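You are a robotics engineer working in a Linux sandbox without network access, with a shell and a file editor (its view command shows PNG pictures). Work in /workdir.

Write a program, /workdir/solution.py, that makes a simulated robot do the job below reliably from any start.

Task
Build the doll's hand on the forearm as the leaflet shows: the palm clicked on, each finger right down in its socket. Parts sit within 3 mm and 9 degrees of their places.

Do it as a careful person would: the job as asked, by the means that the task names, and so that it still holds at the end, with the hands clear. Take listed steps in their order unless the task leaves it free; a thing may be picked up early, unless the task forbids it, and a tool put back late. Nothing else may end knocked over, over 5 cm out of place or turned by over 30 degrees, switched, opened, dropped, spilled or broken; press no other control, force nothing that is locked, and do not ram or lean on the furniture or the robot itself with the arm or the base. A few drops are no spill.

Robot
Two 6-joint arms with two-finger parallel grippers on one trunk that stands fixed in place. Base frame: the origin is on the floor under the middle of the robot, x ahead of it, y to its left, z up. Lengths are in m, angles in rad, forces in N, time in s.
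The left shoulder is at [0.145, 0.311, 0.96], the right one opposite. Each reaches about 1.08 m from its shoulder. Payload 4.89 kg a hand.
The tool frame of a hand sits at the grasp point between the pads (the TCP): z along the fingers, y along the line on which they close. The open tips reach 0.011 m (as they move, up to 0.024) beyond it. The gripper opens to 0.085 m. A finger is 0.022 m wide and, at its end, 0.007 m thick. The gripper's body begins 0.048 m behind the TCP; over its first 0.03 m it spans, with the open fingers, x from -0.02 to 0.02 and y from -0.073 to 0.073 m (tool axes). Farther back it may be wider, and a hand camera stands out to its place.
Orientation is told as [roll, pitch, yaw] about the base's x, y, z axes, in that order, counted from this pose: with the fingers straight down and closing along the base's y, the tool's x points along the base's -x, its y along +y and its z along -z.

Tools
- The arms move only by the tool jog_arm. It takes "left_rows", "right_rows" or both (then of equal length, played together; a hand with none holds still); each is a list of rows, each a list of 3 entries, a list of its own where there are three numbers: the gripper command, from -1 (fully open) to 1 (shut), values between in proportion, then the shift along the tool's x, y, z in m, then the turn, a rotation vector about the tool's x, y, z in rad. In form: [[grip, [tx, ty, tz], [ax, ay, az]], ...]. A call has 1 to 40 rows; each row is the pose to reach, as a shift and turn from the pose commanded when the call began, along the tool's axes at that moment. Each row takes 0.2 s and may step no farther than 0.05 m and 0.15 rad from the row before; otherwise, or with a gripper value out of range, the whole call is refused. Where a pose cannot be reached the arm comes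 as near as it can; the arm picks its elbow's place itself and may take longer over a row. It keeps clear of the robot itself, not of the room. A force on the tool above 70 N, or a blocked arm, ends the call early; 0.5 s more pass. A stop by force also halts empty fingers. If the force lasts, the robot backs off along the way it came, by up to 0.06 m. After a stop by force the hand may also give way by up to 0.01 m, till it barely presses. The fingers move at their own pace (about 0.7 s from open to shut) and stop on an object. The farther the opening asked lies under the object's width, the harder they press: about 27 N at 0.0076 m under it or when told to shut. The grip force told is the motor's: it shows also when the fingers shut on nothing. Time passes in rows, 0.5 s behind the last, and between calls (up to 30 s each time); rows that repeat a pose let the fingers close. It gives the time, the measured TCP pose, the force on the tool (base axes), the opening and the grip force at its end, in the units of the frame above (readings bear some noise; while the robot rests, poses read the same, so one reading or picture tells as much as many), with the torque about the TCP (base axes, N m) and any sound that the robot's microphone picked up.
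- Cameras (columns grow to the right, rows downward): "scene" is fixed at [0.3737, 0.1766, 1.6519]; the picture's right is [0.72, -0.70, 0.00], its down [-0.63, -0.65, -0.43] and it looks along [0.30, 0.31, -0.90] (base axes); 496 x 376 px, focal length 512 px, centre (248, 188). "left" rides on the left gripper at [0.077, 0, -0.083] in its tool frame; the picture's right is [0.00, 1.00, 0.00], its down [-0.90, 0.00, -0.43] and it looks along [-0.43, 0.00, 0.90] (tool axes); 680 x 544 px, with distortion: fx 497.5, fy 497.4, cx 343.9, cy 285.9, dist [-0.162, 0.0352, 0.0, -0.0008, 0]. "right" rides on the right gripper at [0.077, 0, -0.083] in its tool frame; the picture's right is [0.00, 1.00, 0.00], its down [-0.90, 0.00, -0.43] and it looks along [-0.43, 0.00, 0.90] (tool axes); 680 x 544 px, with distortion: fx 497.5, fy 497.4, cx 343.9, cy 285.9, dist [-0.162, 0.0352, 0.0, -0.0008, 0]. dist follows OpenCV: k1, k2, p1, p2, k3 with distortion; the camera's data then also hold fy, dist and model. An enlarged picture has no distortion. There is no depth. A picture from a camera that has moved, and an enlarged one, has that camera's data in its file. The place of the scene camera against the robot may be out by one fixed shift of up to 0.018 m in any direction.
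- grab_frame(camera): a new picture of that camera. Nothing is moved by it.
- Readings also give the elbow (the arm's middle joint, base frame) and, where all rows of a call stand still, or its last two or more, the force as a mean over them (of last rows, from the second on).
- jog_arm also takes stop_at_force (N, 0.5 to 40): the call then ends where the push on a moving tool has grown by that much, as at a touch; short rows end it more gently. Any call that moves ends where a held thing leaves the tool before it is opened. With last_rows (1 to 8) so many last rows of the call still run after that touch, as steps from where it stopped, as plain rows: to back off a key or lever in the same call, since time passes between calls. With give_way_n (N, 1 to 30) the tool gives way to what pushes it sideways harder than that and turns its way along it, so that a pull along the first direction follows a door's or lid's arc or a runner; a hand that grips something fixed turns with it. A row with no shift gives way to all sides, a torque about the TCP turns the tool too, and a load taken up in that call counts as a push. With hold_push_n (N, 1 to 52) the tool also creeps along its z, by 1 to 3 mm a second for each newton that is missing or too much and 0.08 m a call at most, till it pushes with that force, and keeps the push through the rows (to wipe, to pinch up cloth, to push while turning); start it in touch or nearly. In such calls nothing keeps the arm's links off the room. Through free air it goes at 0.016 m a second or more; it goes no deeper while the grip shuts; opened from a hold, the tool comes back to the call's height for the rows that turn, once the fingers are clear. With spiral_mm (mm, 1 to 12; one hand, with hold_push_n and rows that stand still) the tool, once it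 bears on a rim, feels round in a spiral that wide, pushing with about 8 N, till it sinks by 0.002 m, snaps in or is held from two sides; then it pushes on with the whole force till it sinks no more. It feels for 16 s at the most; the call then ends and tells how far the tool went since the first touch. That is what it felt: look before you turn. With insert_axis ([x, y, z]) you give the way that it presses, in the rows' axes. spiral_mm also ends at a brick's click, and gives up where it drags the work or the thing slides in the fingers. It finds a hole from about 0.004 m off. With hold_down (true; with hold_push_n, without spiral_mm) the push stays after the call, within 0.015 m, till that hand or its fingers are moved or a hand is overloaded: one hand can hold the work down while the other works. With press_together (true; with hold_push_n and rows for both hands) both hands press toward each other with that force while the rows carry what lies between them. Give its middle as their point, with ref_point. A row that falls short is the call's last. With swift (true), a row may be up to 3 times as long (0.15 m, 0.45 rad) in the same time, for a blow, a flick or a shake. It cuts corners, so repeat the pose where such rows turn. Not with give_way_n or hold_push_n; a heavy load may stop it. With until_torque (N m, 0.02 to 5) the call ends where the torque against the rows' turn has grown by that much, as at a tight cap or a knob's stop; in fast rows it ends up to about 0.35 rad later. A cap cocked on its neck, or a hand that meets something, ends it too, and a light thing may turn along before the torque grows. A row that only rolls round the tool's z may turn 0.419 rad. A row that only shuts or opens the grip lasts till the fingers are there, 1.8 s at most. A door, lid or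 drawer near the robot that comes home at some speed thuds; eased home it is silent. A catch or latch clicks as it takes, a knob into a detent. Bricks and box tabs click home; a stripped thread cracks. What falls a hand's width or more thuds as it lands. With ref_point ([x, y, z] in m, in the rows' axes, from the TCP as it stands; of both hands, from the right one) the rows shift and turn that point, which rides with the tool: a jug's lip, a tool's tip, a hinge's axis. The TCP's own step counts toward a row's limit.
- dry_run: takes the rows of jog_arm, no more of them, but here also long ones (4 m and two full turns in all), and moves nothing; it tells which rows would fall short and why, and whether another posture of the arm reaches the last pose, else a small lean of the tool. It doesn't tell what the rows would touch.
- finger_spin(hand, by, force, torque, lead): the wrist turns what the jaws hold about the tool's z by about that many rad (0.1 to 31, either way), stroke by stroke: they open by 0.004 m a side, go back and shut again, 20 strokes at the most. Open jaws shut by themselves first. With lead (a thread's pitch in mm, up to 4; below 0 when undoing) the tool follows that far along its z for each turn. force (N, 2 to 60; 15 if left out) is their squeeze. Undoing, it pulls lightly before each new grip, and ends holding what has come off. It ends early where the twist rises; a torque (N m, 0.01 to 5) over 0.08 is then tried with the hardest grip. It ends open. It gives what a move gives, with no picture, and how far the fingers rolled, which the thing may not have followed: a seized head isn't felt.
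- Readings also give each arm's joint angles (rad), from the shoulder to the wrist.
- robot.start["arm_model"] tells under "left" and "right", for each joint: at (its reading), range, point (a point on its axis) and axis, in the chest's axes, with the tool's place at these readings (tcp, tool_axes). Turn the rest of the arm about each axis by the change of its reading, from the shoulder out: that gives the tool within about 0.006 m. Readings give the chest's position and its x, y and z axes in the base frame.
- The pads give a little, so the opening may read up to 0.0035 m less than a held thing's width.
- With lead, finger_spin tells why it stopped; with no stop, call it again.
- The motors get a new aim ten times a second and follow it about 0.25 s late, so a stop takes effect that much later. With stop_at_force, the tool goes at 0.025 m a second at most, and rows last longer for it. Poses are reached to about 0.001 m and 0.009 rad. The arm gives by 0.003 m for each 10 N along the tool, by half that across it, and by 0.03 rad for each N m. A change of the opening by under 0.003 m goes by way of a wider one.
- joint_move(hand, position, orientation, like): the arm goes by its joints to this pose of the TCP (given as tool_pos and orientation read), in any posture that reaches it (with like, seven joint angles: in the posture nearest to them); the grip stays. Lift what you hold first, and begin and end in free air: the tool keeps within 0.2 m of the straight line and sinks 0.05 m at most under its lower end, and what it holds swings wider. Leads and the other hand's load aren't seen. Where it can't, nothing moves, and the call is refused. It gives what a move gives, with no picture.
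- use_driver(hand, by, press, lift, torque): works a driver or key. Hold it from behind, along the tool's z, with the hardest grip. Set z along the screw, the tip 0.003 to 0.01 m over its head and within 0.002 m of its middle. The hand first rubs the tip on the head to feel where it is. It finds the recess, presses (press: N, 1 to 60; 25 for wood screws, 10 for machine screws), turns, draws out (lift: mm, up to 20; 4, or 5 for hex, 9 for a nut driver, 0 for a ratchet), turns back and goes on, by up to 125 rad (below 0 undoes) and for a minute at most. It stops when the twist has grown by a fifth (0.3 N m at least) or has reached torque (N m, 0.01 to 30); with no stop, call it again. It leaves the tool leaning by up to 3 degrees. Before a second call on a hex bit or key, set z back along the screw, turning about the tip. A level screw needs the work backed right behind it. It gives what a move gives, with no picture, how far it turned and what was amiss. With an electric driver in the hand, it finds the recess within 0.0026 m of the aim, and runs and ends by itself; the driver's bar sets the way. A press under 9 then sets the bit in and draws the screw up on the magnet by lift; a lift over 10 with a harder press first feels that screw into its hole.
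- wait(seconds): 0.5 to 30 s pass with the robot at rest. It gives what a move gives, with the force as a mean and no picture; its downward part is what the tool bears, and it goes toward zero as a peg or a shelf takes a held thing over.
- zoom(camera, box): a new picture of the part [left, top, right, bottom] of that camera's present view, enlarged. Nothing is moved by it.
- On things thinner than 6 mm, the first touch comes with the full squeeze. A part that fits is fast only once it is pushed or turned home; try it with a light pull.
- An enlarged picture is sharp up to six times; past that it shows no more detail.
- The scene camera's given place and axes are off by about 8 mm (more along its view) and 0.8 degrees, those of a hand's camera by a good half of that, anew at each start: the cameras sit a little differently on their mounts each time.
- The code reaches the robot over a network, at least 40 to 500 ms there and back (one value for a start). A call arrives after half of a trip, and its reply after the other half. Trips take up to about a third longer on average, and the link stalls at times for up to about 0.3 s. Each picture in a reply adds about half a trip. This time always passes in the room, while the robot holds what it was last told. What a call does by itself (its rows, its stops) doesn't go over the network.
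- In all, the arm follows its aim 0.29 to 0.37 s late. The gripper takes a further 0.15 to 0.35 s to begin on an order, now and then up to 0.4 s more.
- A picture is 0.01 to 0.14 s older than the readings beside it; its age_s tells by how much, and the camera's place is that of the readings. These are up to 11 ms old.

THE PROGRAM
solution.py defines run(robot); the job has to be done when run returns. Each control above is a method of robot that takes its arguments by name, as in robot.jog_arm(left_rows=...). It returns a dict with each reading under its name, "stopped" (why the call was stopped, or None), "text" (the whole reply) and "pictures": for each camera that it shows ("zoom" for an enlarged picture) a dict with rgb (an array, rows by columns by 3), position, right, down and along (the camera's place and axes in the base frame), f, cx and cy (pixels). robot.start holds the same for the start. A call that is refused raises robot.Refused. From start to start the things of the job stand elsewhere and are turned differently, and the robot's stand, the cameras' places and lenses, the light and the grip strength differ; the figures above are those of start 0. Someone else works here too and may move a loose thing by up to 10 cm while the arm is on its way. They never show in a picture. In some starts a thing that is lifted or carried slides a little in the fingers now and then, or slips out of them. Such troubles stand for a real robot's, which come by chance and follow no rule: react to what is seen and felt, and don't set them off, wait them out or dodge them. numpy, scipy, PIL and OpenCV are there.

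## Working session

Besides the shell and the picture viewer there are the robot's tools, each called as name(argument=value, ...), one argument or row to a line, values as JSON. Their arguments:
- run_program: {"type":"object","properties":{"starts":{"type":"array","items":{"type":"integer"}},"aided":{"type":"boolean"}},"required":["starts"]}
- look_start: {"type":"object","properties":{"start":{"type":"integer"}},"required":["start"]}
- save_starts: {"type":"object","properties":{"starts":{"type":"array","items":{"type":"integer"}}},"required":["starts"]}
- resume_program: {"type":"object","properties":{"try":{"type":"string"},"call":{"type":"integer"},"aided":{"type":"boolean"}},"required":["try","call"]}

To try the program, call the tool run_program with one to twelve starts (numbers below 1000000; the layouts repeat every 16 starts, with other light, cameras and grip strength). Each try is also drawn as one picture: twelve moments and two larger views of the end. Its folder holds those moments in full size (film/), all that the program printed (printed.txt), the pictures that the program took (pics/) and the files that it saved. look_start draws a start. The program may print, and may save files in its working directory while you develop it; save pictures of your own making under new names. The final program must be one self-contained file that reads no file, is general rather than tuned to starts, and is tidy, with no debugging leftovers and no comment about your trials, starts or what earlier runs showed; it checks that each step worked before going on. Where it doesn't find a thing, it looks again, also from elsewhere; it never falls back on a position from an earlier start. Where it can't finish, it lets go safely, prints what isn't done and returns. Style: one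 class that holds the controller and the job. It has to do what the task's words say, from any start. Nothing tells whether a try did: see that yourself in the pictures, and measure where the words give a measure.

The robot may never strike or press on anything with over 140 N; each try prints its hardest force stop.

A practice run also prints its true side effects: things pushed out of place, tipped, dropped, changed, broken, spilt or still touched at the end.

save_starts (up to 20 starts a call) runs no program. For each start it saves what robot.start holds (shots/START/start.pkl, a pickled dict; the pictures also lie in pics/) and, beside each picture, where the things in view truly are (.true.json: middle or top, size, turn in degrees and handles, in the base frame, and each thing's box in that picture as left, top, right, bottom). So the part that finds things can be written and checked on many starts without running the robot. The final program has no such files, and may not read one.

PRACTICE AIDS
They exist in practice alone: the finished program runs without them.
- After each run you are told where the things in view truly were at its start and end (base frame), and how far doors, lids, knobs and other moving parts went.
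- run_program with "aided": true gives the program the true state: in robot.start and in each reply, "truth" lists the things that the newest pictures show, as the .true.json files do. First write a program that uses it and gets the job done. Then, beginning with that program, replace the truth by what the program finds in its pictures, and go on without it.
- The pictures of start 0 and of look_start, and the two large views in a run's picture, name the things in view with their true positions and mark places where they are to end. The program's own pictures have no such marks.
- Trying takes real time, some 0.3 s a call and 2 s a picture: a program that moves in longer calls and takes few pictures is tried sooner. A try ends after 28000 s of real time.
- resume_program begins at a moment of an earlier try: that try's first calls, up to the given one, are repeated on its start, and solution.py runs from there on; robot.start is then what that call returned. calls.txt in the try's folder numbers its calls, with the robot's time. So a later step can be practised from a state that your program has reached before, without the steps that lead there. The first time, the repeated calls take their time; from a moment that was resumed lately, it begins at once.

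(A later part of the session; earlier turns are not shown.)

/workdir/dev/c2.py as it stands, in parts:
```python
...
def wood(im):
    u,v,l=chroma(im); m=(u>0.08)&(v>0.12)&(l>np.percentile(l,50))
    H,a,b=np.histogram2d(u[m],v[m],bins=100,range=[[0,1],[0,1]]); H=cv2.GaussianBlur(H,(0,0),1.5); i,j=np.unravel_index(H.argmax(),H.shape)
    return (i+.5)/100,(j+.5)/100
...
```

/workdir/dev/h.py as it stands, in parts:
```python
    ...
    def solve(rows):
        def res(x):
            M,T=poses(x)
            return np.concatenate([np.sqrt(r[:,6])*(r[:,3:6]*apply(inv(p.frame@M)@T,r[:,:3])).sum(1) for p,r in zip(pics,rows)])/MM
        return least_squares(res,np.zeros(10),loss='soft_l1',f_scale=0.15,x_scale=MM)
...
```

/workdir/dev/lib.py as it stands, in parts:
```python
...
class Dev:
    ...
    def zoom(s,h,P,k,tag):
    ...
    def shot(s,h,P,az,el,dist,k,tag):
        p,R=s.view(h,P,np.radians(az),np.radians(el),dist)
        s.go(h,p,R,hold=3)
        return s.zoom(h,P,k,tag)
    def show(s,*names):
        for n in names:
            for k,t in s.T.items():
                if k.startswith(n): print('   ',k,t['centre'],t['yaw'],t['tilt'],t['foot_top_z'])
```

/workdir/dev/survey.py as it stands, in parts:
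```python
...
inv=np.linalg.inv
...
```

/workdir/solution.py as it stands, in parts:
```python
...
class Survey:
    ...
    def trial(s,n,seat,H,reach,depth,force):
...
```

View /workdir/v/a.png

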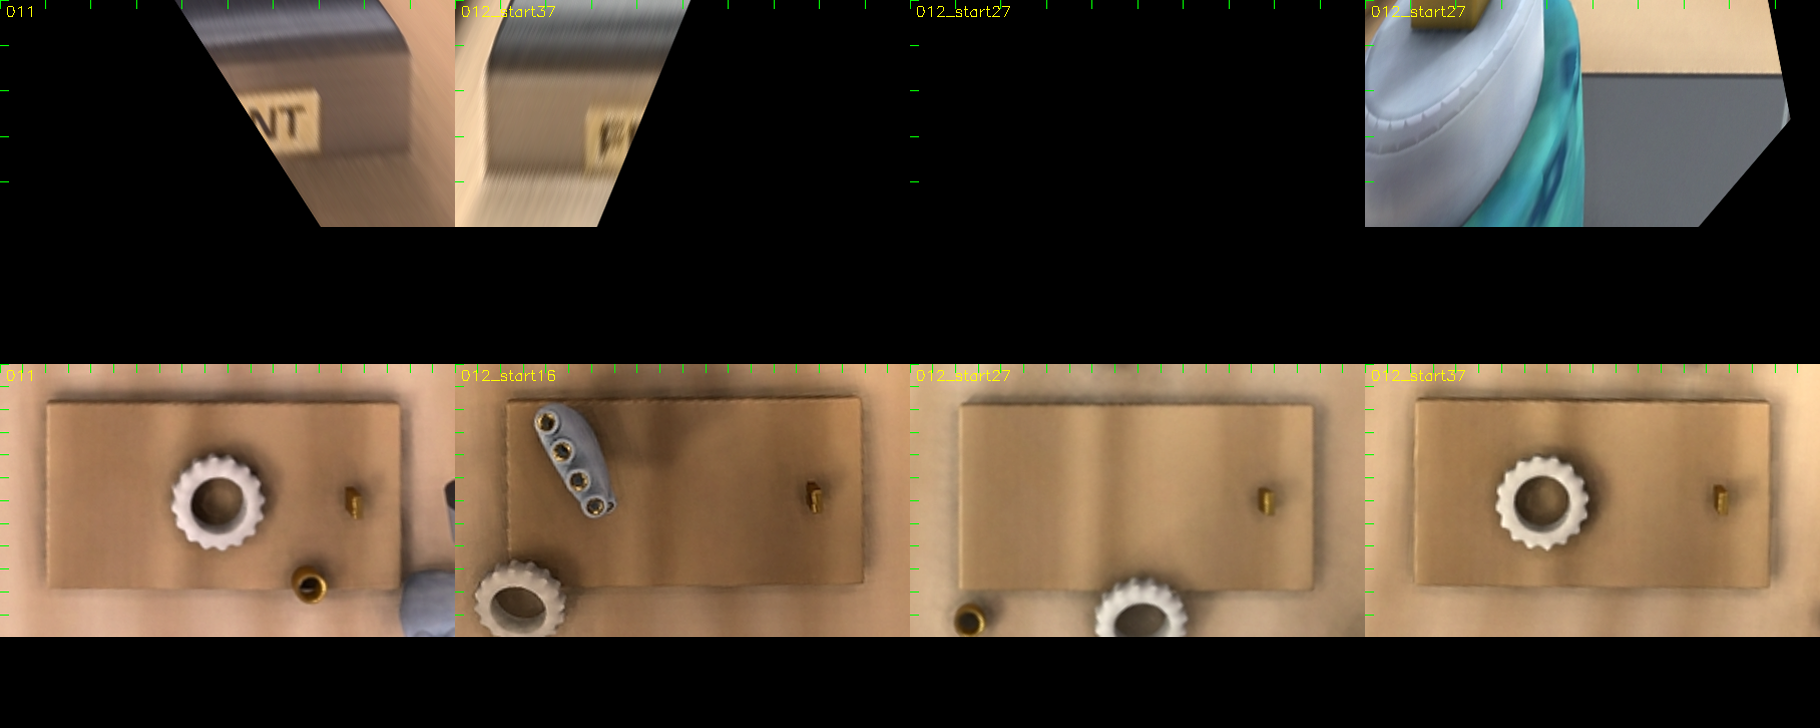

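Create /workdir/dev/core.py:
```python
"""Builds the doll's hand on its forearm with the left arm, guided by the camera on that hand.

Every thing is described by a few convex pieces. Their outlines are fitted to the pictures to find where a thing
is, and their surfaces keep the gripper clear of it. Poses are 4 x 4 matrices; shapes are given in mm.
"""
from copy import copy
from itertools import product
from types import SimpleNamespace

import cv2
import numpy as np
from numpy.linalg import inv, norm
from scipy.optimize import least_squares
from scipy.spatial import ConvexHull
from scipy.spatial.transform import Rotation

MM = 0.001
DEG = np.pi / 180
DOWN = np.diag([-1.0, 1.0, -1.0, 1.0])
FULL_OPENING = 85
USUAL_BENCH = 0.75
GOOD_FIT = 0.45

# Hue and its spread in degrees, then the strengths at which a colour begins to count and counts in full.
HUES = {'teal': (200, 45, 0.25, 0.55), 'green': (127, 25, 0.35, 0.7), 'purple': (-58, 19, 0.3, 0.65),
        'pink': (-23, 16, 0.3, 0.6), 'red': (12, 20, 0.45, 0.85), 'yellow': (79, 14, 0.6, 1.0),
        'gold': (73, 18, 0.5, 0.85)}

# In the leaflet's order: length and radius, then x, z and slant of the socket's mouth on the palm.
FINGERS = {'pink': (42, 3.85, -18.45, 42.05, -21), 'red': (40, 4.7, 27.5, 25.15, 42),
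           'green': (50, 4, -6.25, 45.45, -10), 'yellow': (55, 4, 6.15, 47.9, 0.5),
           'purple': (48, 4, 18.55, 45.15, 12)}
PEG = 13
WRIST_TOP = 91.7


def shift(x, y, z):
    pose = np.eye(4)
    pose[:3, 3] = x, y, z
    return pose


def turn(x, y, z):
    pose = np.eye(4)
    pose[:3, :3] = cv2.Rodrigues(np.array([x, y, z], float))[0]
    return pose


def spins(count, span=360):
    return [turn(0, 0, angle * DEG) for angle in np.arange(count) * span / count]


def rotvec(pose):
    return Rotation.from_matrix(pose[:3, :3]).as_rotvec()


def apply(pose, points):
    return np.asarray(points) @ pose[:3, :3].T + pose[:3, 3]


def ramp(value, low, high):
    return np.clip((value - low) / (high - low), 0, 1)


def wrap(angle):
    return (angle + np.pi) % (2 * np.pi) - np.pi


def lathe(*profile):
    """Points of a round body about z, from (radius, height) pairs."""
    return loft(*[(0, radius, radius, z) for radius, z in profile], roundness=1)


def loft(*sections, roundness):
    """Points of a body with oval sections: (middle in x, half size in x, half size in y, height)."""
    around = np.linspace(0, 2 * np.pi, 32, endpoint=False)
    ring = np.c_[np.cos(around), np.sin(around)]
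    ring = np.sign(ring) * np.abs(ring) ** roundness
    return MM * np.array([(middle + x * a, y * b, z) for middle, x, y, z in sections for a, b in ring])


def block(x, y, bottom, top):
    """Corners of a box about z, from its half sizes and heights."""
    return MM * np.array(list(product((-x, x), (-y, y), (bottom, top))))


def piece(colour, points, pose=np.eye(4), kind='solid'):
    """A convex piece of a thing. Its kind is solid, face (flat, seen from +z only) or hole."""
    return SimpleNamespace(colour=colour, points=apply(pose, points), kind=kind, axis=pose[:3, 2])


def skin(shape):
    """Points spread over the surface of a shape."""
    points = []
    for solid in (p.points for p in shape if p.kind == 'solid'):
        for corners in solid[ConvexHull(solid).simplices]:
            steps = int(norm(corners - np.roll(corners, 1, 0), axis=1).max() / (4 * MM)) + 1
            shares = [(i, j, steps - i - j) for i in range(steps + 1) for j in range(steps + 1 - i)]
            points.append(np.array(shares) / steps @ corners)
    points = np.vstack(points)
    return points[np.unique(np.round(points / (3 * MM)), axis=0, return_index=True)[1]]


def tip_reach(opening):
    return 24 - 13 * (opening / FULL_OPENING) ** 2.7


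def gripper_boxes(width, opening):
    """Lower and upper corners of pad, bracket, knuckle, links, body, camera and its counterpart, on the +y side."""
    near, far, tip = width / 2, opening / 2, tip_reach(width)
    return MM * np.array([((-11, near, tip - 38), (11, far + 7, tip)), ((-8, near + 7, -30), (8, far + 14, tip - 6)),
                          ((-14, near, -38), (14, far + 33, tip - 38)), ((-22, -73, -100), (22, 73, -38)),
                          ((-42, -46, -260), (42, 46, -98)), ((56, -22, -125), (105, 22, -78)),
                          ((-60, -22, -125), (-30, 22, -78))])


def grips(height, width, depths, facings=(np.eye(4),), cost=0):
    """Ways to hold a part at a height on its axis: the tool's pose in the part's frame, with a cost."""
    ways = []
    for facing, lean, aside, depth, gap in product(facings, range(-90, 91, 15), (0, -6, 6), depths, (5, 2.5)):
        pose = shift(0, 0, height * MM) @ facing @ turn(0, lean * DEG, 0) @ DOWN
        pose = pose @ shift(aside * MM, 0, (depth - tip_reach(width)) * MM)
        ways.append(SimpleNamespace(pose=pose, width=width, opening=width + 2 * gap,
                                    boxes=gripper_boxes(width, width + 2 * gap),
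                                    cost=cost + abs(lean) / 20 + abs(aside) / 8 + 2 * (depths[0] / depth) ** 0.5 + 5 / gap))
    return ways


def thing(name, shape, spot, middle, rests, **more):
    """spot: colour and radii of its patch in a picture. rests: ways it may lie, with the tilt (degrees) each allows."""
    return SimpleNamespace(name=name, shape=shape, skin=skin(shape), colour=spot[0], radii=spot[1:], rests=rests,
                           middle=MM * np.array(middle), pose=None, done=False, **more)


def hoop(name, colour, outer, inner, height, spot, **more):
    shape = [piece(colour, lathe((outer, 0.1 * height), (outer, 0.9 * height)))]
    shape += [piece(colour, lathe((inner, share * height)), kind='hole') for share in (0.03, 0.97)]
    rests = [(np.eye(4), 1)] + [(spin @ turn(0, tilt * DEG, 0), 15) for tilt in (30, 75) for spin in spins(8)]
    return thing(name, shape, spot, (0, 0, height / 2), rests, turns=spins(24), kind='hoop', push=5,
                 grips=grips(height / 2, 2 * outer, (height / 2 - 1.5, 1.2)), **more)


def socket(colour):
    _, _, x, z, slant = FINGERS[colour]
    return shift(x * MM, 0, z * MM) @ turn(0, slant * DEG, 0)


def finger(colour):
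    length, r = FINGERS[colour][:2]
    shape = [piece(colour, lathe((r, length - 11.1), (0.98 * r, length - 5), (0.71 * r, length - 1.5), (0.27 * r, length))),
             piece('plain', lathe((1.04 * r, PEG), (1.08 * r, length - 11.1)))]
    rests = [(np.eye(4), 2)] + [(spin @ turn(0, np.pi / 2, 0), 10) for spin in spins(20)]
    return thing(colour + ' finger', shape, (colour, 0, 5, 9), (0, 0, length - 6), rests, turns=spins(24), kind='finger',
                 grips=grips(length - 8, 2 * r, (7, 3, 1.5)), push=6, entry=PEG * MM,
                 seat=shift(0, 0, WRIST_TOP * MM) @ socket(colour) @ shift(0, 0, -PEG * MM))


def palm():
    shape = [piece('plain', loft((0, 8, 8.3, 0), (1.4, 15.6, 8.8, 8), (2.4, 21.4, 8.5, 16), (0.85, 22.8, 8, 27),
                                 (0.1, 23, 7, 37.2), roundness=0.7))]
    for colour in FINGERS:
        shape += [piece('plain', lathe((5.2, -8), (5.2, -0.4), (4.6, 0.2)), socket(colour)),
                  piece('gold', lathe((3.25, 0)), socket(colour), 'face')]
    rests = [(spin @ turn(roll * DEG, 0, 0), 8 if roll else 2) for roll in (0, 90, -90) for spin in spins(12)]
    across = [turn(0, 0, np.pi / 2) @ spin for spin in spins(2)]
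    return thing('palm', shape, ('plain', 0, 25, 33), (3, 0, 27), rests, turns=spins(1), kind='palm',
                 grips=grips(31, 16, (8, 5), spins(2)) + grips(40, 47, (6, 4), across, cost=4), push=15, entry=15 * MM,
                 seat=shift(0, 0, WRIST_TOP * MM))


class Setback(Exception):
    """A step went wrong in a way that is worth another try."""


class HandBuilder:
    def __init__(self, robot):
        self.robot = robot
        self.read(robot.start)
        self.aim, self.grip, self.sounds = self.tool, -1.0, ''
        self.shoulder = np.add(robot.start['chest position'], robot.start['arm_model']['left']['point'][0])
        self.lens = robot.start['pictures']['left']
        self.camera_on_tool = inv(self.tool) @ self.frame_of(self.lens)
        self.mount, self.tint, self.bench = np.eye(4), (0, 0), USUAL_BENCH
        self.held, self.failed_grasps, self.last_seen = None, [], {}

        flat = [(spin, 0.2) for spin in spins(12)]
        self.stand = thing('stand', [piece('teal', lathe((16.2, 25), (17, 65), (16, 73.6))),
                                     piece('plain', block(44.4, 34.5, 0, 25)),
                                     piece('grey', lathe((11.35, 73.6), (11.35, 88.8), (9.7, 92))),
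                                     piece('gold', block(4.7, 1.7, 92, 106.2))], ('teal', 0, 20, 30), (0, 0, 52), flat[:6])
        self.board = thing('board', [piece('board', block(42, 80, 0, 8)),
                                     piece('gold', block(4.7, 1.7, 8, 20), shift(0, 58 * MM, 0))],
                           ('board', 0, 70, 90), (0, 0, 8), flat)
        self.rack = thing('rack', [piece('board', block(40, 65, 0, 20))], ('board', 0, 60, 80), (0, 0, 20), flat[:6])
        self.cuff = hoop('cuff', 'plain', 19, 12.35, 10, ('plain', 12, 19, 23), seat=shift(0, 0, 73.6 * MM), entry=33 * MM)
        self.palm = palm()
        self.ring = hoop('ring', 'gold', 6.8, 4.96, 8, ('gold', 0, 7.5, 10), entry=42 * MM,
                         seat=shift(0, 0, WRIST_TOP * MM) @ socket('yellow'))
        self.parts = [self.cuff, self.palm, *map(finger, FINGERS), self.ring]

    # The arm

    def read(self, reply):
        self.tool = shift(*reply['left_tool_pos'])
        self.tool[:3, :3] = Rotation.from_euler('xyz', reply['left_orientation']).as_matrix() @ DOWN[:3, :3]
        self.opening = reply['left_opening'] / MM

    def jog(self, path, **options):
        """Plays a list of tool poses. Tells whether the call was stopped."""
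        steps = [inv(self.aim) @ pose for pose in path]
        reply = self.robot.jog_arm(left_rows=[[self.grip, s[:3, 3].tolist(), rotvec(s).tolist()] for s in steps], **options)
        self.read(reply)
        self.sounds += str(reply.get('heard', ''))
        error = inv(path[-1]) @ self.tool
        if reply['stopped'] or norm(error[:3, 3]) > 4 * MM or 'hold_push_n' in options:
            self.aim = self.tool
        else:
            self.aim = path[-1] @ shift(*0.3 * error[:3, 3]) @ turn(*0.3 * rotvec(error))
        if self.held and self.opening < self.held.grip.width - 4:
            part, self.held = self.held.part, None
            part.pose, self.last_seen[part.name] = None, self.tool[:3, 3]
            raise Setback(f'the {part.name} slipped out')
        return bool(reply['stopped'])

    def posture(self, tool):
        """The arm's heading and the wrist's pitch, side and roll angles; then the place of the wrist's first joint."""
        x, y, z = apply(tool, [0, 0, -0.242]) - self.shoulder
        radius = max(np.hypot(x, y), 0.14)
        heading = np.arctan2(y, x) + np.arcsin(0.133 / radius)
        axes = turn(0, 0, -heading) @ tool @ DOWN
        pitch, roll = np.arctan2(axes[0, 2], axes[2, 2]), np.arctan2(axes[1, 0], axes[1, 1])
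        joint = np.sqrt(radius ** 2 - 0.133 ** 2) - 0.1 * np.cos(pitch), z + 0.1 * np.sin(pitch)
        return np.array([heading, pitch, np.arcsin(np.clip(-axes[1, 2], -1, 1)), roll]), joint

    def effort(self, tool):
        """How awkward a tool pose is for the arm; infinite where it is out of reach or brings the wrist low."""
        (_, pitch, side, roll), (out, up) = self.posture(tool)
        stretch = np.hypot(out, up)
        if (not 0.22 < stretch < 0.8 or not -1.7 < pitch < 1.0 or abs(side) > 1.15 or abs(roll) > 2.8
                or self.shoulder[2] + up < self.bench + 0.08):
            return np.inf
        return 1.5 * (pitch ** 2 + side ** 2) + 3 * max(pitch, 0) ** 2 + 0.25 * roll ** 2 + 3 * ramp(stretch, 0.77, 0.8)

    def between(self, start, end, shares):
        """Tool poses on the straight line between two, with the wrist's joints turning evenly."""
        first, last = self.posture(start)[0], self.posture(end)[0]
        for share in shares:
            heading, pitch, side, roll = first + share * (last - first)
            place = shift(*start[:3, 3] + share * (end - start)[:3, 3])
            yield place @ turn(0, 0, heading) @ turn(0, pitch, 0) @ turn(side, 0, 0) @ turn(0, 0, roll) @ DOWN

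    def move(self, target, step=0.045, rest=0, **options):
        """Goes to a tool pose in a straight line. Tells whether a touch ended the move."""
        angle = np.abs(self.posture(target)[0] - self.posture(self.aim)[0])
        rows = int(1.3 * max(norm((target - self.aim)[:3, 3]) / step, (angle[0] + angle[3] + norm(angle[1:3])) / 0.135)) + 1
        if rows + rest > 40:
            return any(self.move(pose, step, rest, **options) for pose in list(self.between(self.aim, target, (0.5, 1))))
        shares = np.arange(1, rows + 1) / rows
        shares = 0.55 * shares + 0.45 * np.sin(shares * np.pi / 2) ** 2
        stopped = self.jog([*self.between(self.aim, target, shares)] + [target] * rest, **options)
        if not (stopped and options) and norm((self.tool - target)[:3, 3]) > 10 * MM:
            raise Setback('the arm was held up')
        return stopped

    def settle(self, target, step=0.02):
        """Goes to a tool pose and takes out what is left of the arm's error."""
        self.move(target, step, rest=2)
        for _ in range(2):
            if norm((self.tool - target)[:3, 3]) > 0.5 * MM:
                self.aim = self.tool
                self.jog([target] * 2)

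    def aloft(self, tool):
        """The tool pose, raised till the gripper and its load pass over all the things."""
        points = [np.array(list(product(*box.T))) for box in gripper_boxes(0, self.opening)]
        points = np.vstack(points + [p * [1, -1, 1] for p in points])
        if self.held:
            points = np.vstack([points, apply(self.held.pose, np.vstack([self.held.part.skin, np.zeros(3)]))])
        top = max([self.bench + 0.11] + [cloud[:, 2].max() for cloud in self.clouds(self.held and self.held.part)])
        return shift(0, 0, max(0, top + 0.025 - apply(tool, points)[:, 2].min())) @ tool

    def fly(self, target):
        """Goes to a tool pose by way of a height that is clear of everything."""
        level = max(self.aloft(pose @ shift(0, 0, 0) - shift(0, 0, pose[2, 3]) + np.eye(4))[2, 3]
                    for pose in self.between(self.aim, target, np.linspace(0, 1, 5)))
        for pose in (self.aim, target):
            if pose[2, 3] < level - 3 * MM:
                pose = shift(0, 0, level - pose[2, 3]) @ pose
                self.move(pose)
        self.move(target, rest=2)

    def set_opening(self, opening, rows=3):
        self.grip = float(np.clip(1 - 2 * opening / FULL_OPENING, -1, 1))
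        self.jog([self.aim] * rows)

    def park_right_arm(self):
        axes = Rotation.from_euler('xyz', self.robot.start['right_orientation']).as_matrix() @ DOWN[:3, :3]
        way = axes.T @ [-0.05, -0.22, 0.05]
        self.robot.jog_arm(right_rows=[[-1, (way * row / 7).tolist(), [0, 0, 0]] for row in range(1, 8)])

    # Pictures

    def view(self, point, distance, lean=0.45, yaw=0):
        """A tool pose whose camera faces a point, leaning and turned from the arm's heading as far as it reaches."""
        heading = self.posture(shift(*point) @ DOWN)[0][0]
        for share in np.linspace(0, 1, 11):
            facing = turn(0, 0, heading + yaw * (1 - share ** 2)) @ turn(0, -lean - share * (1 - lean), 0) @ DOWN
            camera = shift(*point) @ facing @ turn(0, 0, np.pi / 2) @ shift(0, 0, -distance)
            tool = self.aloft(camera @ inv(self.camera_on_tool))
            if self.effort(tool) < np.inf:
                return tool
        raise Setback('the place to look at is out of reach')

    @staticmethod
    def frame_of(shot):
        frame = shift(*shot['position'])
        frame[:3, :3] = Rotation.from_matrix(np.array([shot['right'], shot['down'], shot['along']]).T).as_matrix()
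        return frame

    def develop(self, shot):
        """Splits a picture into brightness and two colour ratios, which shadows leave alone."""
        logs = np.log(cv2.GaussianBlur(shot['rgb'].astype(np.float32), (0, 0), 0.7) + 4)
        return SimpleNamespace(frame=self.frame_of(shot), f=shot['f'], centre=np.array([shot['cx'], shot['cy']]) - 0.5,
                               u=logs[..., 0] - logs[..., 1], v=logs[..., 1] - logs[..., 2], light=logs.mean(2),
                               hidden=np.zeros(logs.shape[:2], np.uint8), maps={})

    def snap(self, point, zoom):
        """An enlarged picture around a point, with the gripper's fingers marked as hiding what is behind them."""
        seen = apply(inv(self.tool @ self.camera_on_tool @ self.mount), point)
        ray = np.clip(seen[:2] / max(seen[2], 0.01), -0.8, 0.8)
        ray = ray * np.polyval([*self.lens['dist'][1::-1], 1], ray @ ray)
        size = np.array(self.lens['rgb'].shape[1::-1])
        middle = np.clip(self.lens['f'] * ray + [self.lens['cx'], self.lens['cy']], size / 2 / zoom, size - size / 2 / zoom)
        box = np.r_[middle - size / 2 / zoom, middle + size / 2 / zoom].round().astype(int).tolist()
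        picture = self.develop(self.robot.zoom(camera='left', box=box)['pictures']['zoom'])
        boxes = gripper_boxes(self.opening, self.opening)[:3]
        return self.hide(picture, [apply(self.tool @ side, list(product(*box.T))) for box in boxes for side in spins(2)])

    def camera(self, picture):
        return picture.frame @ self.mount

    def pixels(self, picture, points):
        seen = apply(inv(self.camera(picture)), points)
        return picture.centre + picture.f * seen[..., :2] / np.maximum(seen[..., 2:], 0.01)

    def shows(self, picture, points):
        """Which of the points lie in the open part of a picture."""
        pixels = self.pixels(picture, points).reshape(-1, 2)
        inside = np.clip(pixels, 4, np.array(picture.light.shape[::-1]) - 5)
        return (pixels == inside).all(1) & (picture.hidden[tuple(inside.astype(int).T[::-1])] == 0)

    def hide(self, picture, bodies):
        """A copy of the picture in which the convex bodies are left out of all fits."""
        picture = copy(picture)
        picture.hidden = picture.hidden.copy()
        for body in bodies:
            cv2.fillConvexPoly(picture.hidden, cv2.convexHull(self.pixels(picture, body).round().astype(np.int32)), 1)
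        return picture

    def balance(self, picture):
        """Takes the camera's colour cast from the bench, the commonest warm and bright colour in the picture."""
        warm = (picture.u > 0.05) & (picture.v > 0.08) & (picture.light > np.percentile(picture.light, 60))
        counts = np.histogram2d(picture.u[warm], picture.v[warm], 100, [[0, 1], [0, 1]])[0]
        peak = np.unravel_index(cv2.GaussianBlur(counts, (0, 0), 2).argmax(), counts.shape)
        self.tint = (peak[0] + 0.5) / 100 - 0.14, (peak[1] + 0.5) / 100 - 0.22

    def colour_map(self, picture, colour):
        """How much each pixel has a colour. Any colour without a hue stands for what is not wood."""
        if colour not in picture.maps:
            u, v = picture.u - self.tint[0], picture.v - self.tint[1]
            if colour in HUES:
                hue, spread, faint, full = HUES[colour]
                off = np.abs(wrap(np.arctan2(v, u) - hue * DEG)) / DEG
                found = ramp(off, 1.25 * spread, 0.75 * spread) * ramp(np.hypot(u, v), faint, full)
            elif colour == 'board':
                found = ramp(u + v, 0.38, 0.56) * ramp(v, 0.75, 0.6)
            else:
                found = ramp(u + v, 0.34, 0.1) * ramp(np.hypot(u, v), 0.5, 0.35)
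            picture.maps[colour] = found.astype(np.float32)
        return picture.maps[colour]

    def on_plane(self, picture, pixel, height):
        eye = self.camera(picture)
        ray = eye[:3, :3] @ np.r_[(pixel - picture.centre) / picture.f, 1]
        return eye[:3, 3] + ray * (height - eye[2, 3]) / min(ray[2], -0.1)

    def spots(self, picture, item, height, count=4):
        """Places at the given height where a patch like that of the thing stands out, best first."""
        rows, columns = picture.light.shape
        corners = np.array([self.on_plane(picture, np.array(c), height)[:2] for c in product((0, columns), (0, rows))])
        eye = self.camera(picture)
        low, high = (np.clip(c, eye[:2, 3] - 0.9, eye[:2, 3] + 0.9) for c in (corners.min(0), corners.max(0)))
        inner, outer, clear = item.radii
        cell = max(outer * MM / 8, (eye[2, 3] - height) / picture.f)
        lens = np.array([[picture.f, 0, picture.centre[0]], [0, picture.f, picture.centre[1]], [0, 0, 1]])
        warp = lens @ (inv(eye) @ shift(*low, height))[:3, [0, 1, 3]] * [cell, cell, 1]
        flat = cv2.warpPerspective(self.colour_map(picture, item.colour) * (1 - picture.hidden), warp,
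                                   tuple(((high - low) / cell).astype(int) + 1), flags=cv2.INTER_LINEAR | cv2.WARP_INVERSE_MAP)
        size = int(1.3 * clear * MM / cell) + 1
        radius = np.hypot(*np.mgrid[-size:size + 1, -size:size + 1]) * cell / MM
        patch = (radius >= inner) & (radius <= outer)
        around = (radius < 0.75 * inner) | (radius >= clear) & (radius <= 1.3 * clear)
        score = cv2.filter2D(flat, -1, patch / patch.sum() - around / around.sum(), borderType=cv2.BORDER_CONSTANT)
        found = []
        while len(found) < count and score.max() > 0.12:
            row, column = np.unravel_index(score.argmax(), score.shape)
            found.append(np.r_[low + cell * np.array([column, row]), height])
            cv2.circle(score, (int(column), int(row)), int(0.7 * size), 0, -1)
        return found

    # Fitting shapes to pictures

    def outline(self, picture, shape, pose):
        """Visible points along the outlines of a shape: for each piece the points, pixels and outward directions."""
        view = inv(self.camera(picture)) @ pose
        hulls = []
        for part in shape:
            seen = apply(view, part.points)
            middle = seen.mean(0)
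            if seen[:, 2].min() < 0.02 or part.kind == 'face' and view[:3, :3] @ part.axis @ middle > -0.25 * norm(middle):
                continue
            pixels = picture.centre + picture.f * seen[:, :2] / seen[:, 2:]
            order = cv2.convexHull(pixels.astype(np.float32), returnPoints=False).ravel()
            order = np.r_[order, order[0]]
            sides = np.diff(pixels[order], axis=0)
            lengths = norm(sides, axis=1) + 1e-9
            hulls.append(SimpleNamespace(part=part, depth=middle[2], points=part.points[order], pixels=pixels[order],
                                         lengths=lengths, normals=sides[:, ::-1] * [1, -1] / lengths[:, None]))
        for hull in hulls:
            run = np.r_[0, np.cumsum(hull.lengths)]
            count = int(np.clip(run[-1] * hull.depth / picture.f / (0.8 * MM), 16, 64))
            at = (np.arange(count) + 0.5) * run[-1] / count
            side = np.searchsorted(run, at) - 1
            share = ((at - run[side]) / hull.lengths[side])[:, None]
            points = hull.points[side] * (1 - share) + hull.points[side + 1] * share
            pixels = self.pixels(picture, apply(pose, points))
            keep, hole = self.shows(picture, apply(pose, points)), hull.part.kind == 'hole'
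            for other in hulls:
                if other is not hull and other.part.kind == hull.part.kind != 'face':
                    inside = (pixels @ other.normals.T - (other.pixels[:-1] * other.normals).sum(1)).max(1) < 1
                    if hole or other.depth < hull.depth or other.part.colour == hull.part.colour:
                        keep &= inside == hole
            if keep.any():
                yield hull.part.colour, points[keep], pixels[keep], hull.normals[side[keep]] * (-1 if hole else 1)

    def edges(self, picture, shape, pose, reach):
        """Matches the outline with edges within reach. Rows: point, normal of the edge's plane of sight, strength."""
        blur = max(1.5, 0.25 * reach * picture.f / max((inv(self.camera(picture)) @ pose)[2, 3], 0.05))
        taps = np.arange(-21, 22) / 3
        tried = taps[9:-9]
        gap = taps[:, None] - tried
        inner, outer = (np.maximum(sign * gap, 0) * np.exp(-gap ** 2 / 2) for sign in (-1, 1))
        inner, outer = inner / inner.sum(0), outer / outer.sum(0)
        rows = [np.zeros((0, 7))]
        for colour, points, pixels, normals in self.outline(picture, shape, pose):
            lines = (pixels[:, None] + normals[:, None] * (taps * blur)[:, None]).astype(np.float32)
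            hue, light = (cv2.remap(image, lines, None, cv2.INTER_LINEAR, borderMode=cv2.BORDER_REPLICATE)
                          for image in (self.colour_map(picture, colour), picture.light))
            step = hue @ (inner - outer)
            strength = np.maximum(step, 0)
            if colour not in HUES:
                strength += 0.4 * (hue @ inner) * (step > -0.2) * ramp(np.abs(light @ (inner - outer)), 0, 0.4)
            best = (strength * (1 - 0.02 * tried ** 2)).argmax(1)
            found = pixels + normals * (tried[best] * blur)[:, None]
            planes = np.c_[normals, -(normals * (found - picture.centre)).sum(1) / picture.f]
            strength = ramp(strength[np.arange(len(best)), best], 0.12, 0.5) * (best > 0) * (best < len(tried) - 1)
            rows.append(np.c_[points, planes / norm(planes, axis=1)[:, None], strength])
        return np.vstack(rows)

    def fit(self, pictures, shape, guess, slack, axes, reaches=(4, 2.5, 1.5, 0.8, 0.8), start=None):
        """Moves a shape onto its edges in the pictures. Gives the share of its outline that was found, and its pose.

        slack says how far the guess may be out, in mm and degrees, along and about the given axes.
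        """
        stiffness = 1 / (np.array(slack) * [MM, MM, MM, DEG, DEG, DEG]) ** 2
        pose = guess if start is None else start
        moved = inv(axes) @ pose @ inv(guess) @ axes
        move = np.r_[moved[:3, 3], rotvec(moved)]
        for reach in reaches:
            rows = [(self.edges(p, shape, pose, reach * MM), inv(axes) @ self.camera(p), p.f) for p in pictures]
            points = apply(inv(axes) @ guess, np.vstack([r[:, :3] for r, _, _ in rows]))
            planes = np.vstack([r[:, 3:6] @ eye[:3, :3].T for r, eye, _ in rows])
            eyes = np.vstack([np.tile(eye[:3, 3], (len(r), 1)) for r, eye, _ in rows])
            noise = np.concatenate([np.full(len(r), max(0.25 * reach * MM, 0.7 * norm(eye[:3, 3]) / f)) for r, eye, f in rows])
            strength = np.concatenate([r[:, 6] for r, _, _ in rows])
            if len(strength) < 10:
                return 0.0, guess
            for _ in range(3):
                turned = apply(turn(*move[3:]), points)
                errors = (planes * (turned + move[:3] - eyes)).sum(1)
                slopes = np.c_[planes, np.cross(turned, planes)]
                weights = 0.3 * strength / (noise ** 2 + errors ** 2)
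                move = move - np.linalg.solve(slopes.T * weights @ slopes + np.diag(stiffness),
                                              slopes.T @ (weights * errors) + stiffness * move)
            pose = axes @ shift(*move[:3]) @ turn(*move[3:]) @ inv(axes) @ guess
        return float((strength * np.exp(-0.5 * (errors / (1.5 * noise)) ** 2)).sum() / max(len(strength), 30)), pose

    def refit(self, item, pictures, slack):
        """Fits a thing where it is believed to be."""
        return self.fit(pictures, item.shape, item.pose, slack, shift(*apply(item.pose, item.middle)))

    def anchors(self, item, pictures, height):
        """Where the middle of a thing may be. Two pictures give the height as well."""
        if len(pictures) == 1:
            return self.spots(pictures[0], item, height)
        found = []
        eyes = [self.camera(picture)[:3, 3] for picture in pictures]
        for pair in product(*(self.spots(picture, item, height) for picture in pictures)):
            rays = np.subtract(pair, eyes)
            ends = eyes + rays * np.linalg.lstsq(rays.T * [1, -1], eyes[1] - eyes[0], rcond=None)[0][:, None]
            if norm(ends[0] - ends[1]) < 0.5 * item.radii[1] * MM + 2 * MM and -0.06 < ends[0, 2] - height < 0.2:
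                found.append(ends.mean(0))
        return found[:4]

    def detect(self, item, pictures, near=None, height_slack=8):
        """Tries every way in which a thing may lie on each likely patch. Gives the best pose, or None."""
        reaches = np.geomspace(max(4, item.radii[1] / 2), 0.8, 7)
        rests = item.rests + ([(self.seat(item), 10)] if near is not None and item in self.parts else [])
        slab = item in (self.board, self.rack)
        best = GOOD_FIT, None
        for anchor in self.anchors(item, pictures[:1] if slab else pictures, self.bench + item.middle[2]):
            if near is not None and norm(anchor - near) > 0.06:
                continue
            trials = []
            for rest, tilt in rests:
                middle = anchor
                if len(pictures) == 1 and not slab:
                    height = self.bench + 4 * MM + (item.middle - item.skin) @ rest[2, :3]
                    middle = self.on_plane(pictures[0], self.pixels(pictures[0], anchor), height.max())
                guess = shift(*middle - apply(rest, item.middle)) @ rest
                problem = pictures, item.shape, guess, (30, 30, 0.5 if slab else height_slack, tilt, tilt, 30), shift(*middle)
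                trials.append((*self.fit(*problem, reaches[:3]), problem, 0.04 * (tilt < 5)))
            for _, start, problem, bonus in sorted(trials, key=lambda trial: -trial[0] - trial[3])[:5]:
                quality, pose = self.fit(*problem, reaches[2:], start)
                if quality + bonus > best[0] and apply(pose, item.skin)[:, 2].min() > self.bench - 2 * height_slack * MM:
                    best = quality + bonus, pose
        return best[1]

    # What is where

    def seat(self, part):
        return self.stand.pose @ part.seat

    def clouds(self, without=None):
        """Surface points of every thing whose place is known."""
        return [apply(self.seat(item) if item.done else item.pose, item.skin)
                for item in (self.stand, self.board, self.rack, *self.parts)
                if item is not without and (item.done or item.pose is not None)]

    def behind_parts(self, pictures, *shown):
        """The pictures with the held part and the built ones left out, except those to be shown."""
        bodies = [apply(self.seat(part), part.skin) for part in self.parts if part.done and part not in shown]
        if self.held:
            bodies.append(apply(self.tool @ self.held.pose, self.held.part.skin))
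        return [self.hide(picture, bodies) for picture in pictures]

    def track_stand(self, pictures, slack=3):
        """Refits the stand with the palm on it, if that is built. Tells whether it is about where it was."""
        shape = self.stand.shape
        if self.palm.done:
            shape = shape[:2] + [piece(p.colour, p.points, np.eye(4), p.kind) for p in self.palm.shape]
            for placed, loose in zip(shape[2:], self.palm.shape):
                placed.points, placed.axis = apply(self.palm.seat, loose.points), loose.axis
        quality, pose = self.fit(self.behind_parts(pictures, self.palm), shape, self.stand.pose,
                                 (slack, slack, 0.02, 0.01, 0.01, slack), self.stand.pose,
                                 (2 * slack, slack, 2.5, 1.5, 0.8, 0.8))
        if quality > 0.35:
            self.stand.pose = pose
        return quality > 0.35

    def look_twice(self, point, distance, zoom, yaw=0):
        pictures = []
        side = apply(turn(0, 0, self.posture(shift(*point) @ DOWN)[0][0] + yaw), [0, 0.2 * distance, 0])
        for offset in sorted((side, -side), key=lambda offset: norm(point + offset - self.tool[:3, 3])):
            self.fly(self.view(point + offset, distance, 0.35, yaw))
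            pictures.append(self.snap(point, zoom))
        return pictures

    def places(self, first, spacing, radius):
        """Places on the bench to look at, the nearest to the first place first."""
        centre = self.stand.pose if self.stand.pose is not None else shift(*first)
        steps = spacing * np.arange(-2, 3)
        grid = [apply(centre, [x, y, 0]) for x, y in product(steps, steps[1:-1]) if np.hypot(x, y) < radius]
        grid = [np.r_[place[:2], self.bench] for place in [first] + sorted(grid, key=lambda place: norm((place - first)[:2]))]
        return [place for place in grid if 0.3 < norm((place - self.shoulder)[:2]) < 1.05]

    def find_stand(self):
        """Finds the stand by its teal sleeve: first where the scene camera shows that colour, then all around."""
        self.mount, self.stand.pose = np.eye(4), None
        scene = self.develop(self.robot.grab_frame(camera='scene')['pictures']['scene'])
        self.balance(scene)
        hints = self.spots(scene, self.stand, self.bench + self.stand.middle[2], 3)
        hints = sorted((hint for hint in hints if norm((hint - self.shoulder)[:2]) < 1), key=lambda hint: hint[0])
        for place in hints + self.places(self.shoulder + [0.6, -0.1, 0], 0.25, 0.4):
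            pictures = self.look_twice(place, 0.42, 1.2)
            self.balance(pictures[0])
            self.stand.pose = self.detect(self.stand, pictures, height_slack=30)
            if self.stand.pose is not None:
                self.bench = self.stand.pose[2, 3]
                return
        raise Setback('the stand is nowhere to be seen')

    def calibrate(self):
        """Looks at the stand from several sides and solves for its pose and the seat of the camera on the hand."""
        pictures, rows = [], []
        top = apply(self.stand.pose, [0, 0, 0.085])
        for distance, lean, yaw in ((0.24, 0.1, 0), (0.2, 0.1, -1.2), (0.22, 0.75, -1.2), (0.2, 0.75, 1.2), (0.22, 0.1, 1.2)):
            self.fly(self.view(top, distance, lean, yaw))
            pictures.append(self.snap(top - [0, 0, 0.02], 2.4))
            for miss in [(0, 0, 0), (0.015, 0, 0), (-0.015, 0, 0), (0, 0.015, 0), (0, -0.015, 0)]:
                quality, pose = self.fit(pictures[-1:], self.stand.shape, shift(*miss) @ self.stand.pose, (15, 15, 15, 1, 1, 3),
                                         shift(*top), (16, 10, 7, 4, 2.5, 1.5, 0.8, 0.8))
                if quality > GOOD_FIT:
                    break
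            else:
                raise Setback('the stand has moved')
            rows.append(self.edges(pictures[-1], self.stand.shape, pose, 0.8 * MM))

        def poses(x):
            return self.mount @ shift(*x[:3]) @ turn(*x[3:6]), shift(*x[6:9]) @ upright @ turn(0, 0, x[9])

        def misses(x):
            mount, stand = poses(x)
            return np.concatenate([np.sqrt(r[:, 6]) * (r[:, 3:6] * apply(inv(p.frame @ mount) @ stand, r[:, :3])).sum(1)
                                   for p, r in zip(pictures, rows)]) / MM

        for _ in range(2):
            upright = shift(*self.stand.pose[:3, 3]) @ turn(0, 0, np.arctan2(self.stand.pose[1, 0], self.stand.pose[0, 0]))
            self.mount, self.stand.pose = poses(least_squares(misses, np.zeros(10), loss='soft_l1', f_scale=0.15, x_scale=MM).x)
            rows = [self.edges(picture, self.stand.shape, self.stand.pose, 0.8 * MM) for picture in pictures]
        if min(self.fit([p], self.stand.shape, self.stand.pose, [0.01] * 6, shift(*top), [0.8])[0] for p in pictures) < 0.35:
            raise Setback('the views of the stand do not agree')
        self.bench = self.stand.pose[2, 3]

    def front_yaw(self):
        """The turn from the arm's heading at which the camera faces the stand's front."""
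        return wrap(np.arctan2(self.stand.pose[1, 1], self.stand.pose[0, 1]) - self.posture(self.stand.pose @ DOWN)[0][0])

    def find_front(self):
        """Turns the stand's frame so that the side with the brass plate is its -y."""
        if abs(self.front_yaw()) > np.pi / 2:
            self.stand.pose = self.stand.pose @ turn(0, 0, np.pi)
        for _ in range(2):
            self.fly(self.view(apply(self.stand.pose, [0, 0, 0.06]), 0.28, 0.85, np.clip(self.front_yaw(), -2.4, 2.4)))
            picture = self.snap(apply(self.stand.pose, [0, 0, 0.045]), 2.5)
            if not self.track_stand([picture]):
                raise Setback('the stand has moved')
            face = MM * np.array([[(x, -35, z) for x in range(-40, 41)] for z in range(7, 17)])
            pixels = self.pixels(picture, apply(self.stand.pose, face)).astype(np.float32)
            light = cv2.remap(picture.light, pixels, None, cv2.INTER_LINEAR)
            if light[:, 23:58].std() > 0.05 + 2 * min(light[:, :15].std(), light[:, -15:].std()):
                return
            self.stand.pose = self.stand.pose @ turn(0, 0, np.pi)
        raise Setback('the FRONT plate is not to be seen')

    def follow_stand(self):
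        """Finds the stand again after it was moved."""
        before = self.stand.pose
        for place in self.places(before[:3, 3], 0.12, 0.13):
            self.fly(self.view(place + [0.04, 0, 0.05], 0.36))
            picture = self.snap(place + [0, 0, 0.05], 1.4)
            for spot in self.spots(picture, self.stand, self.bench + self.stand.middle[2]):
                for angle in (0, 25, -25, 50, -50):
                    self.stand.pose = shift(*(spot - before[:3, 3])[:2], 0) @ before @ turn(0, 0, angle * DEG)
                    if self.track_stand([picture], 10):
                        return
            self.stand.pose = before
        raise Setback('the stand is nowhere to be seen')

    def take_stock(self, pictures, without=None):
        """Brings the places of the loose things up to date with what the pictures show."""
        for item in (self.board, self.rack, *self.parts):
            if item.done or item is without:
                continue
            if item.pose is not None and np.mean([self.shows(p, apply(item.pose, item.skin)) for p in pictures]) > 0.6:
                slack = (5, 5, 0.1, 0.1, 0.1, 3) if item in (self.board, self.rack) else (5, 5, 5, 2, 2, 5)
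                quality, pose = self.refit(item, pictures, slack)
                item.pose = pose if quality > 0.8 * GOOD_FIT else None
            if item.pose is None:
                item.pose = self.detect(item, pictures)
            if item.pose is not None:
                self.last_seen[item.name] = apply(item.pose, item.middle)

    def inspect(self, part, point):
        """Takes a close look at a place from two sides and tells whether the part is there."""
        away = (point - self.stand.pose[:3, 3])[:2]
        yaw = wrap(np.arctan2(*-away[::-1]) - self.posture(shift(*point) @ DOWN)[0][0])
        pictures = self.look_twice(point, 0.28, 2.5, np.sign(yaw) * 1.3 if 0.03 < norm(away) < 0.12 and abs(yaw) > 2 else 0)
        self.take_stock(pictures, without=part)
        part.pose = self.detect(part, pictures, near=point)
        return part.pose is not None

    def locate(self, part):
        """Finds a part: where it was last seen, else on a sweep of the bench, else on one from another side."""
        if part.pose is not None and self.inspect(part, apply(part.pose, part.middle)):
            return
        first = self.last_seen.get(part.name, apply(self.stand.pose, [-0.12 if part.kind == 'finger' else 0.14, 0.04, 0]))
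        for yaw, place in product((0, -1.3, 1.3), self.places(first, 0.17, 0.4)):
            self.fly(self.view(place, 0.38, 0.35, yaw))
            self.take_stock([self.snap(place, 1.4)])
            if part.pose is not None and self.inspect(part, apply(part.pose, part.middle)):
                return
        raise LookupError(f'the {part.name} is nowhere to be seen')

    # Planning

    def cost(self, tool, grip, obstacles, way):
        """The cost of a tool pose that is also left along a way, by the arm's effort and the room around the gripper."""
        effort = self.effort(tool) + 0.2 * self.effort(shift(0, 0, max(0, self.bench + 0.26 - tool[2, 3]) * tool[2, 2] ** 2) @ tool)
        if effort == np.inf:
            return effort
        corners = np.array([corner for box in grip.boxes for corner in product(*box.T)])
        room = 4 * (min(apply(tool, corners * [1, side, 1])[:, 2].min() for side in (1, -1)) - self.bench)
        back = tool @ shift(0, 0, -0.04)
        for pose in (tool, shift(*way / 2) @ tool, shift(*way) @ tool, back, shift(0, 0, 0.04) @ back):
            if room < MM:
                return np.inf
            points = apply(inv(pose), obstacles)
            points[:, 1] = np.abs(points[:, 1])
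            outside = np.maximum(grip.boxes[:, :1] - points, (points - grip.boxes[:, 1:]) * [1, 1, 4])
            room = min(room, outside.max(2).min())
        return effort + 8 * ramp(room, 6 * MM, 0) ** 2 if room >= MM else np.inf

    def way_out(self, pose):
        return 0.04 * (pose[:3, 2] if pose[2, 2] > 0.3 else np.array([0, 0, 1]))

    def plan(self, part, goals):
        """The cheapest grasp that both takes the part and puts it at one of the goals: (grip, start, goal) or None."""
        obstacles = np.vstack(self.clouds(part))
        starts = [part.pose @ spin for spin in part.turns]
        if part.kind == 'hoop' and part.pose[2, 2] < 0.5:
            starts += [start @ shift(*2 * part.middle) @ DOWN for start in starts]
        near_start, near_goal = (obstacles[norm((obstacles - pose[:3, 3])[:, :2], axis=1) < 0.2] for pose in (part.pose, goals[0][0]))
        near_start = np.vstack([near_start, np.zeros(3)])
        best = np.inf, None
        for grip in sorted(part.grips, key=lambda grip: grip.cost):
            if grip.cost > best[0]:
                break
            takes = [self.cost(start @ grip.pose, grip, near_start, self.way_out(start))
                     + sum(6 * ramp(norm(start @ grip.pose - failed), 0.8, 0) for failed in self.failed_grasps)
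                     for start in starts]
            if grip.cost + min(takes) >= best[0]:
                continue
            puts = [self.cost(goal @ grip.pose, grip, near_goal, self.way_out(goal))
                    + (extra if part.kind == 'palm' and goal is None else 0) + extra
                    + 1.5 * (1 - (goal @ grip.pose)[:2, 0] @ self.stand.pose[:2, 0]) * (part is not self.cuff)
                    for goal, extra in goals]
            if grip.cost + min(takes) + min(puts) < best[0]:
                best = grip.cost + min(takes) + min(puts), (grip, starts[np.argmin(takes)], goals[np.argmin(puts)][0])
        return best[1]

    def resting_places(self, part):
        """Upright poses on a free spot, for a part that must be set down and taken anew."""
        height = apply(part.pose, part.skin)[:, 2].min()
        spots = [np.r_[apply(part.pose, part.middle)[:2], height]]
        if self.board.pose is not None:
            spots += [apply(self.board.pose, [0, y * MM, 8 * MM]) for y in (-50, -15, 20)]
        obstacles = np.vstack(self.clouds(part))
        free = [spot for spot in spots if norm((obstacles[obstacles[:, 2] > spot[2] + 3 * MM] - spot)[:, :2], axis=1).min() > 0.04]
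        return [(shift(*spot) @ spin, 0) for spot in free for spin in spins(12)]

    # Handling a part

    def offset(self, part, pose):
        """Height over its seat, distance from the seat's axis and angle of a part at a pose."""
        error = inv(self.seat(part)) @ pose
        slant = norm(rotvec(error)) if part is self.palm else np.arccos(min(abs(error[2, 2]), 1))
        point = part.middle if part.kind == 'hoop' else np.array([0, 0, PEG * MM / 2])
        miss = apply(error, point) - point
        return miss[2], norm(miss[:2]), slant

    def sits(self, part):
        height, aside, slant = self.offset(part, part.pose)
        return height < 2 * MM and aside < 2.5 * MM and slant < 11 * DEG

    def grasp(self, part, grip, start):
        """Checks the part's place from close by, goes down on it gently and shuts the gripper."""
        self.failed_grasps.append(start @ grip.pose)
        self.set_opening(grip.opening, 1)
        self.fly(start @ grip.pose @ shift(0, 0, -0.04))
        quality, pose = self.refit(part, [self.snap(apply(part.pose, part.middle), 3)], (1.5, 1.5, 0.3, 1, 1, 2))
        if quality < 0.3 or norm(apply(pose, part.middle) - apply(part.pose, part.middle)) > 4 * MM:
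            raise Setback(f'the {part.name} is not where it was')
        start, part.pose = pose @ inv(part.pose) @ start, pose
        tool = start @ grip.pose
        self.settle(tool @ shift(0, 0, -0.03))
        self.move(tool, 0.005, rest=1, stop_at_force=5)
        if norm((self.tool - tool)[:3, 3]) > 2.5 * MM:
            self.move(self.aim @ shift(0, 0, -0.04), 0.02)
            raise Setback(f'something is in the way of the {part.name}')
        self.settle(tool)
        self.set_opening(0, 4)
        if not -4 < self.opening - grip.width < 2.5:
            self.let_go(grip)
            raise Setback(f'the gripper missed the {part.name}')
        miss = (inv(self.tool) @ tool)[:3, 3] * [1, 0, 1]
        self.held = SimpleNamespace(part=part, grip=grip, pose=shift(*miss) @ inv(grip.pose), taken=start)

    def let_go(self, grip):
        self.held = None
        self.set_opening(grip.opening)
        self.move(self.aim @ shift(0, 0, -0.05), 0.02)

    def lift(self):
        way = self.way_out(self.held.taken)
        self.move(shift(*0.5 * way) @ self.aim, 0.004)

    def track_held(self, picture):
        """Refits the held part, which may have slid between the pads."""
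        part, pose = self.held.part, self.tool @ self.held.pose
        axes = self.tool @ shift(0, 0, 0.017)
        quality, pose = max((self.fit([picture], part.shape, pose, (0.4, 0.3, 4, 0.5, 2, 0.5), axes, (3, 2, 1.2, 0.8, 0.8),
                                      axes @ shift(0, 0, slid * MM) @ inv(axes) @ pose) for slid in (0, 4, 8)),
                            key=lambda found: found[0])
        if quality > 0.3:
            self.held.pose = inv(self.tool) @ pose

    def holding_at(self, goal, height):
        """The tool pose that has the held part at a height over a goal."""
        return goal @ shift(0, 0, height) @ inv(self.held.pose)

    def look_over_stand(self, goal):
        """From above, checks where the stand is and how the part lies in the hand."""
        for _ in range(3):
            (heading, _, _, roll), _ = self.posture(self.stand.pose @ self.holding_at(goal, 0))
            top = apply(self.stand.pose, [0, 0, 0.1])
            self.fly(self.view(top + apply(turn(0, 0, heading + roll), [0.05, 0, 0]), 0.2, 0.42, roll))
            picture = self.snap((top + apply(self.tool @ self.held.pose, self.held.part.middle)) / 2, 1.7)
            self.track_held(picture)
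            if self.track_stand([picture]):
                return
            self.follow_stand()
        raise Setback('the stand is not to be seen past the held part')

    def push_home(self, goal):
        """Presses the held part toward its seat, feeling round where it catches. Tells whether it got there."""
        part = self.held.part
        target = self.stand.pose @ goal
        self.sounds = ''
        self.move(self.holding_at(target, -2.5 * MM), 0.003, stop_at_force=part.push)
        for feel in ({'spiral_mm': 3}, {}, None):
            height = (inv(target) @ self.tool @ self.held.pose)[2, 3]
            if 'snap' in self.sounds if part is self.palm else height < (1.2 * MM if part.kind == 'finger' else 10 * MM):
                return True
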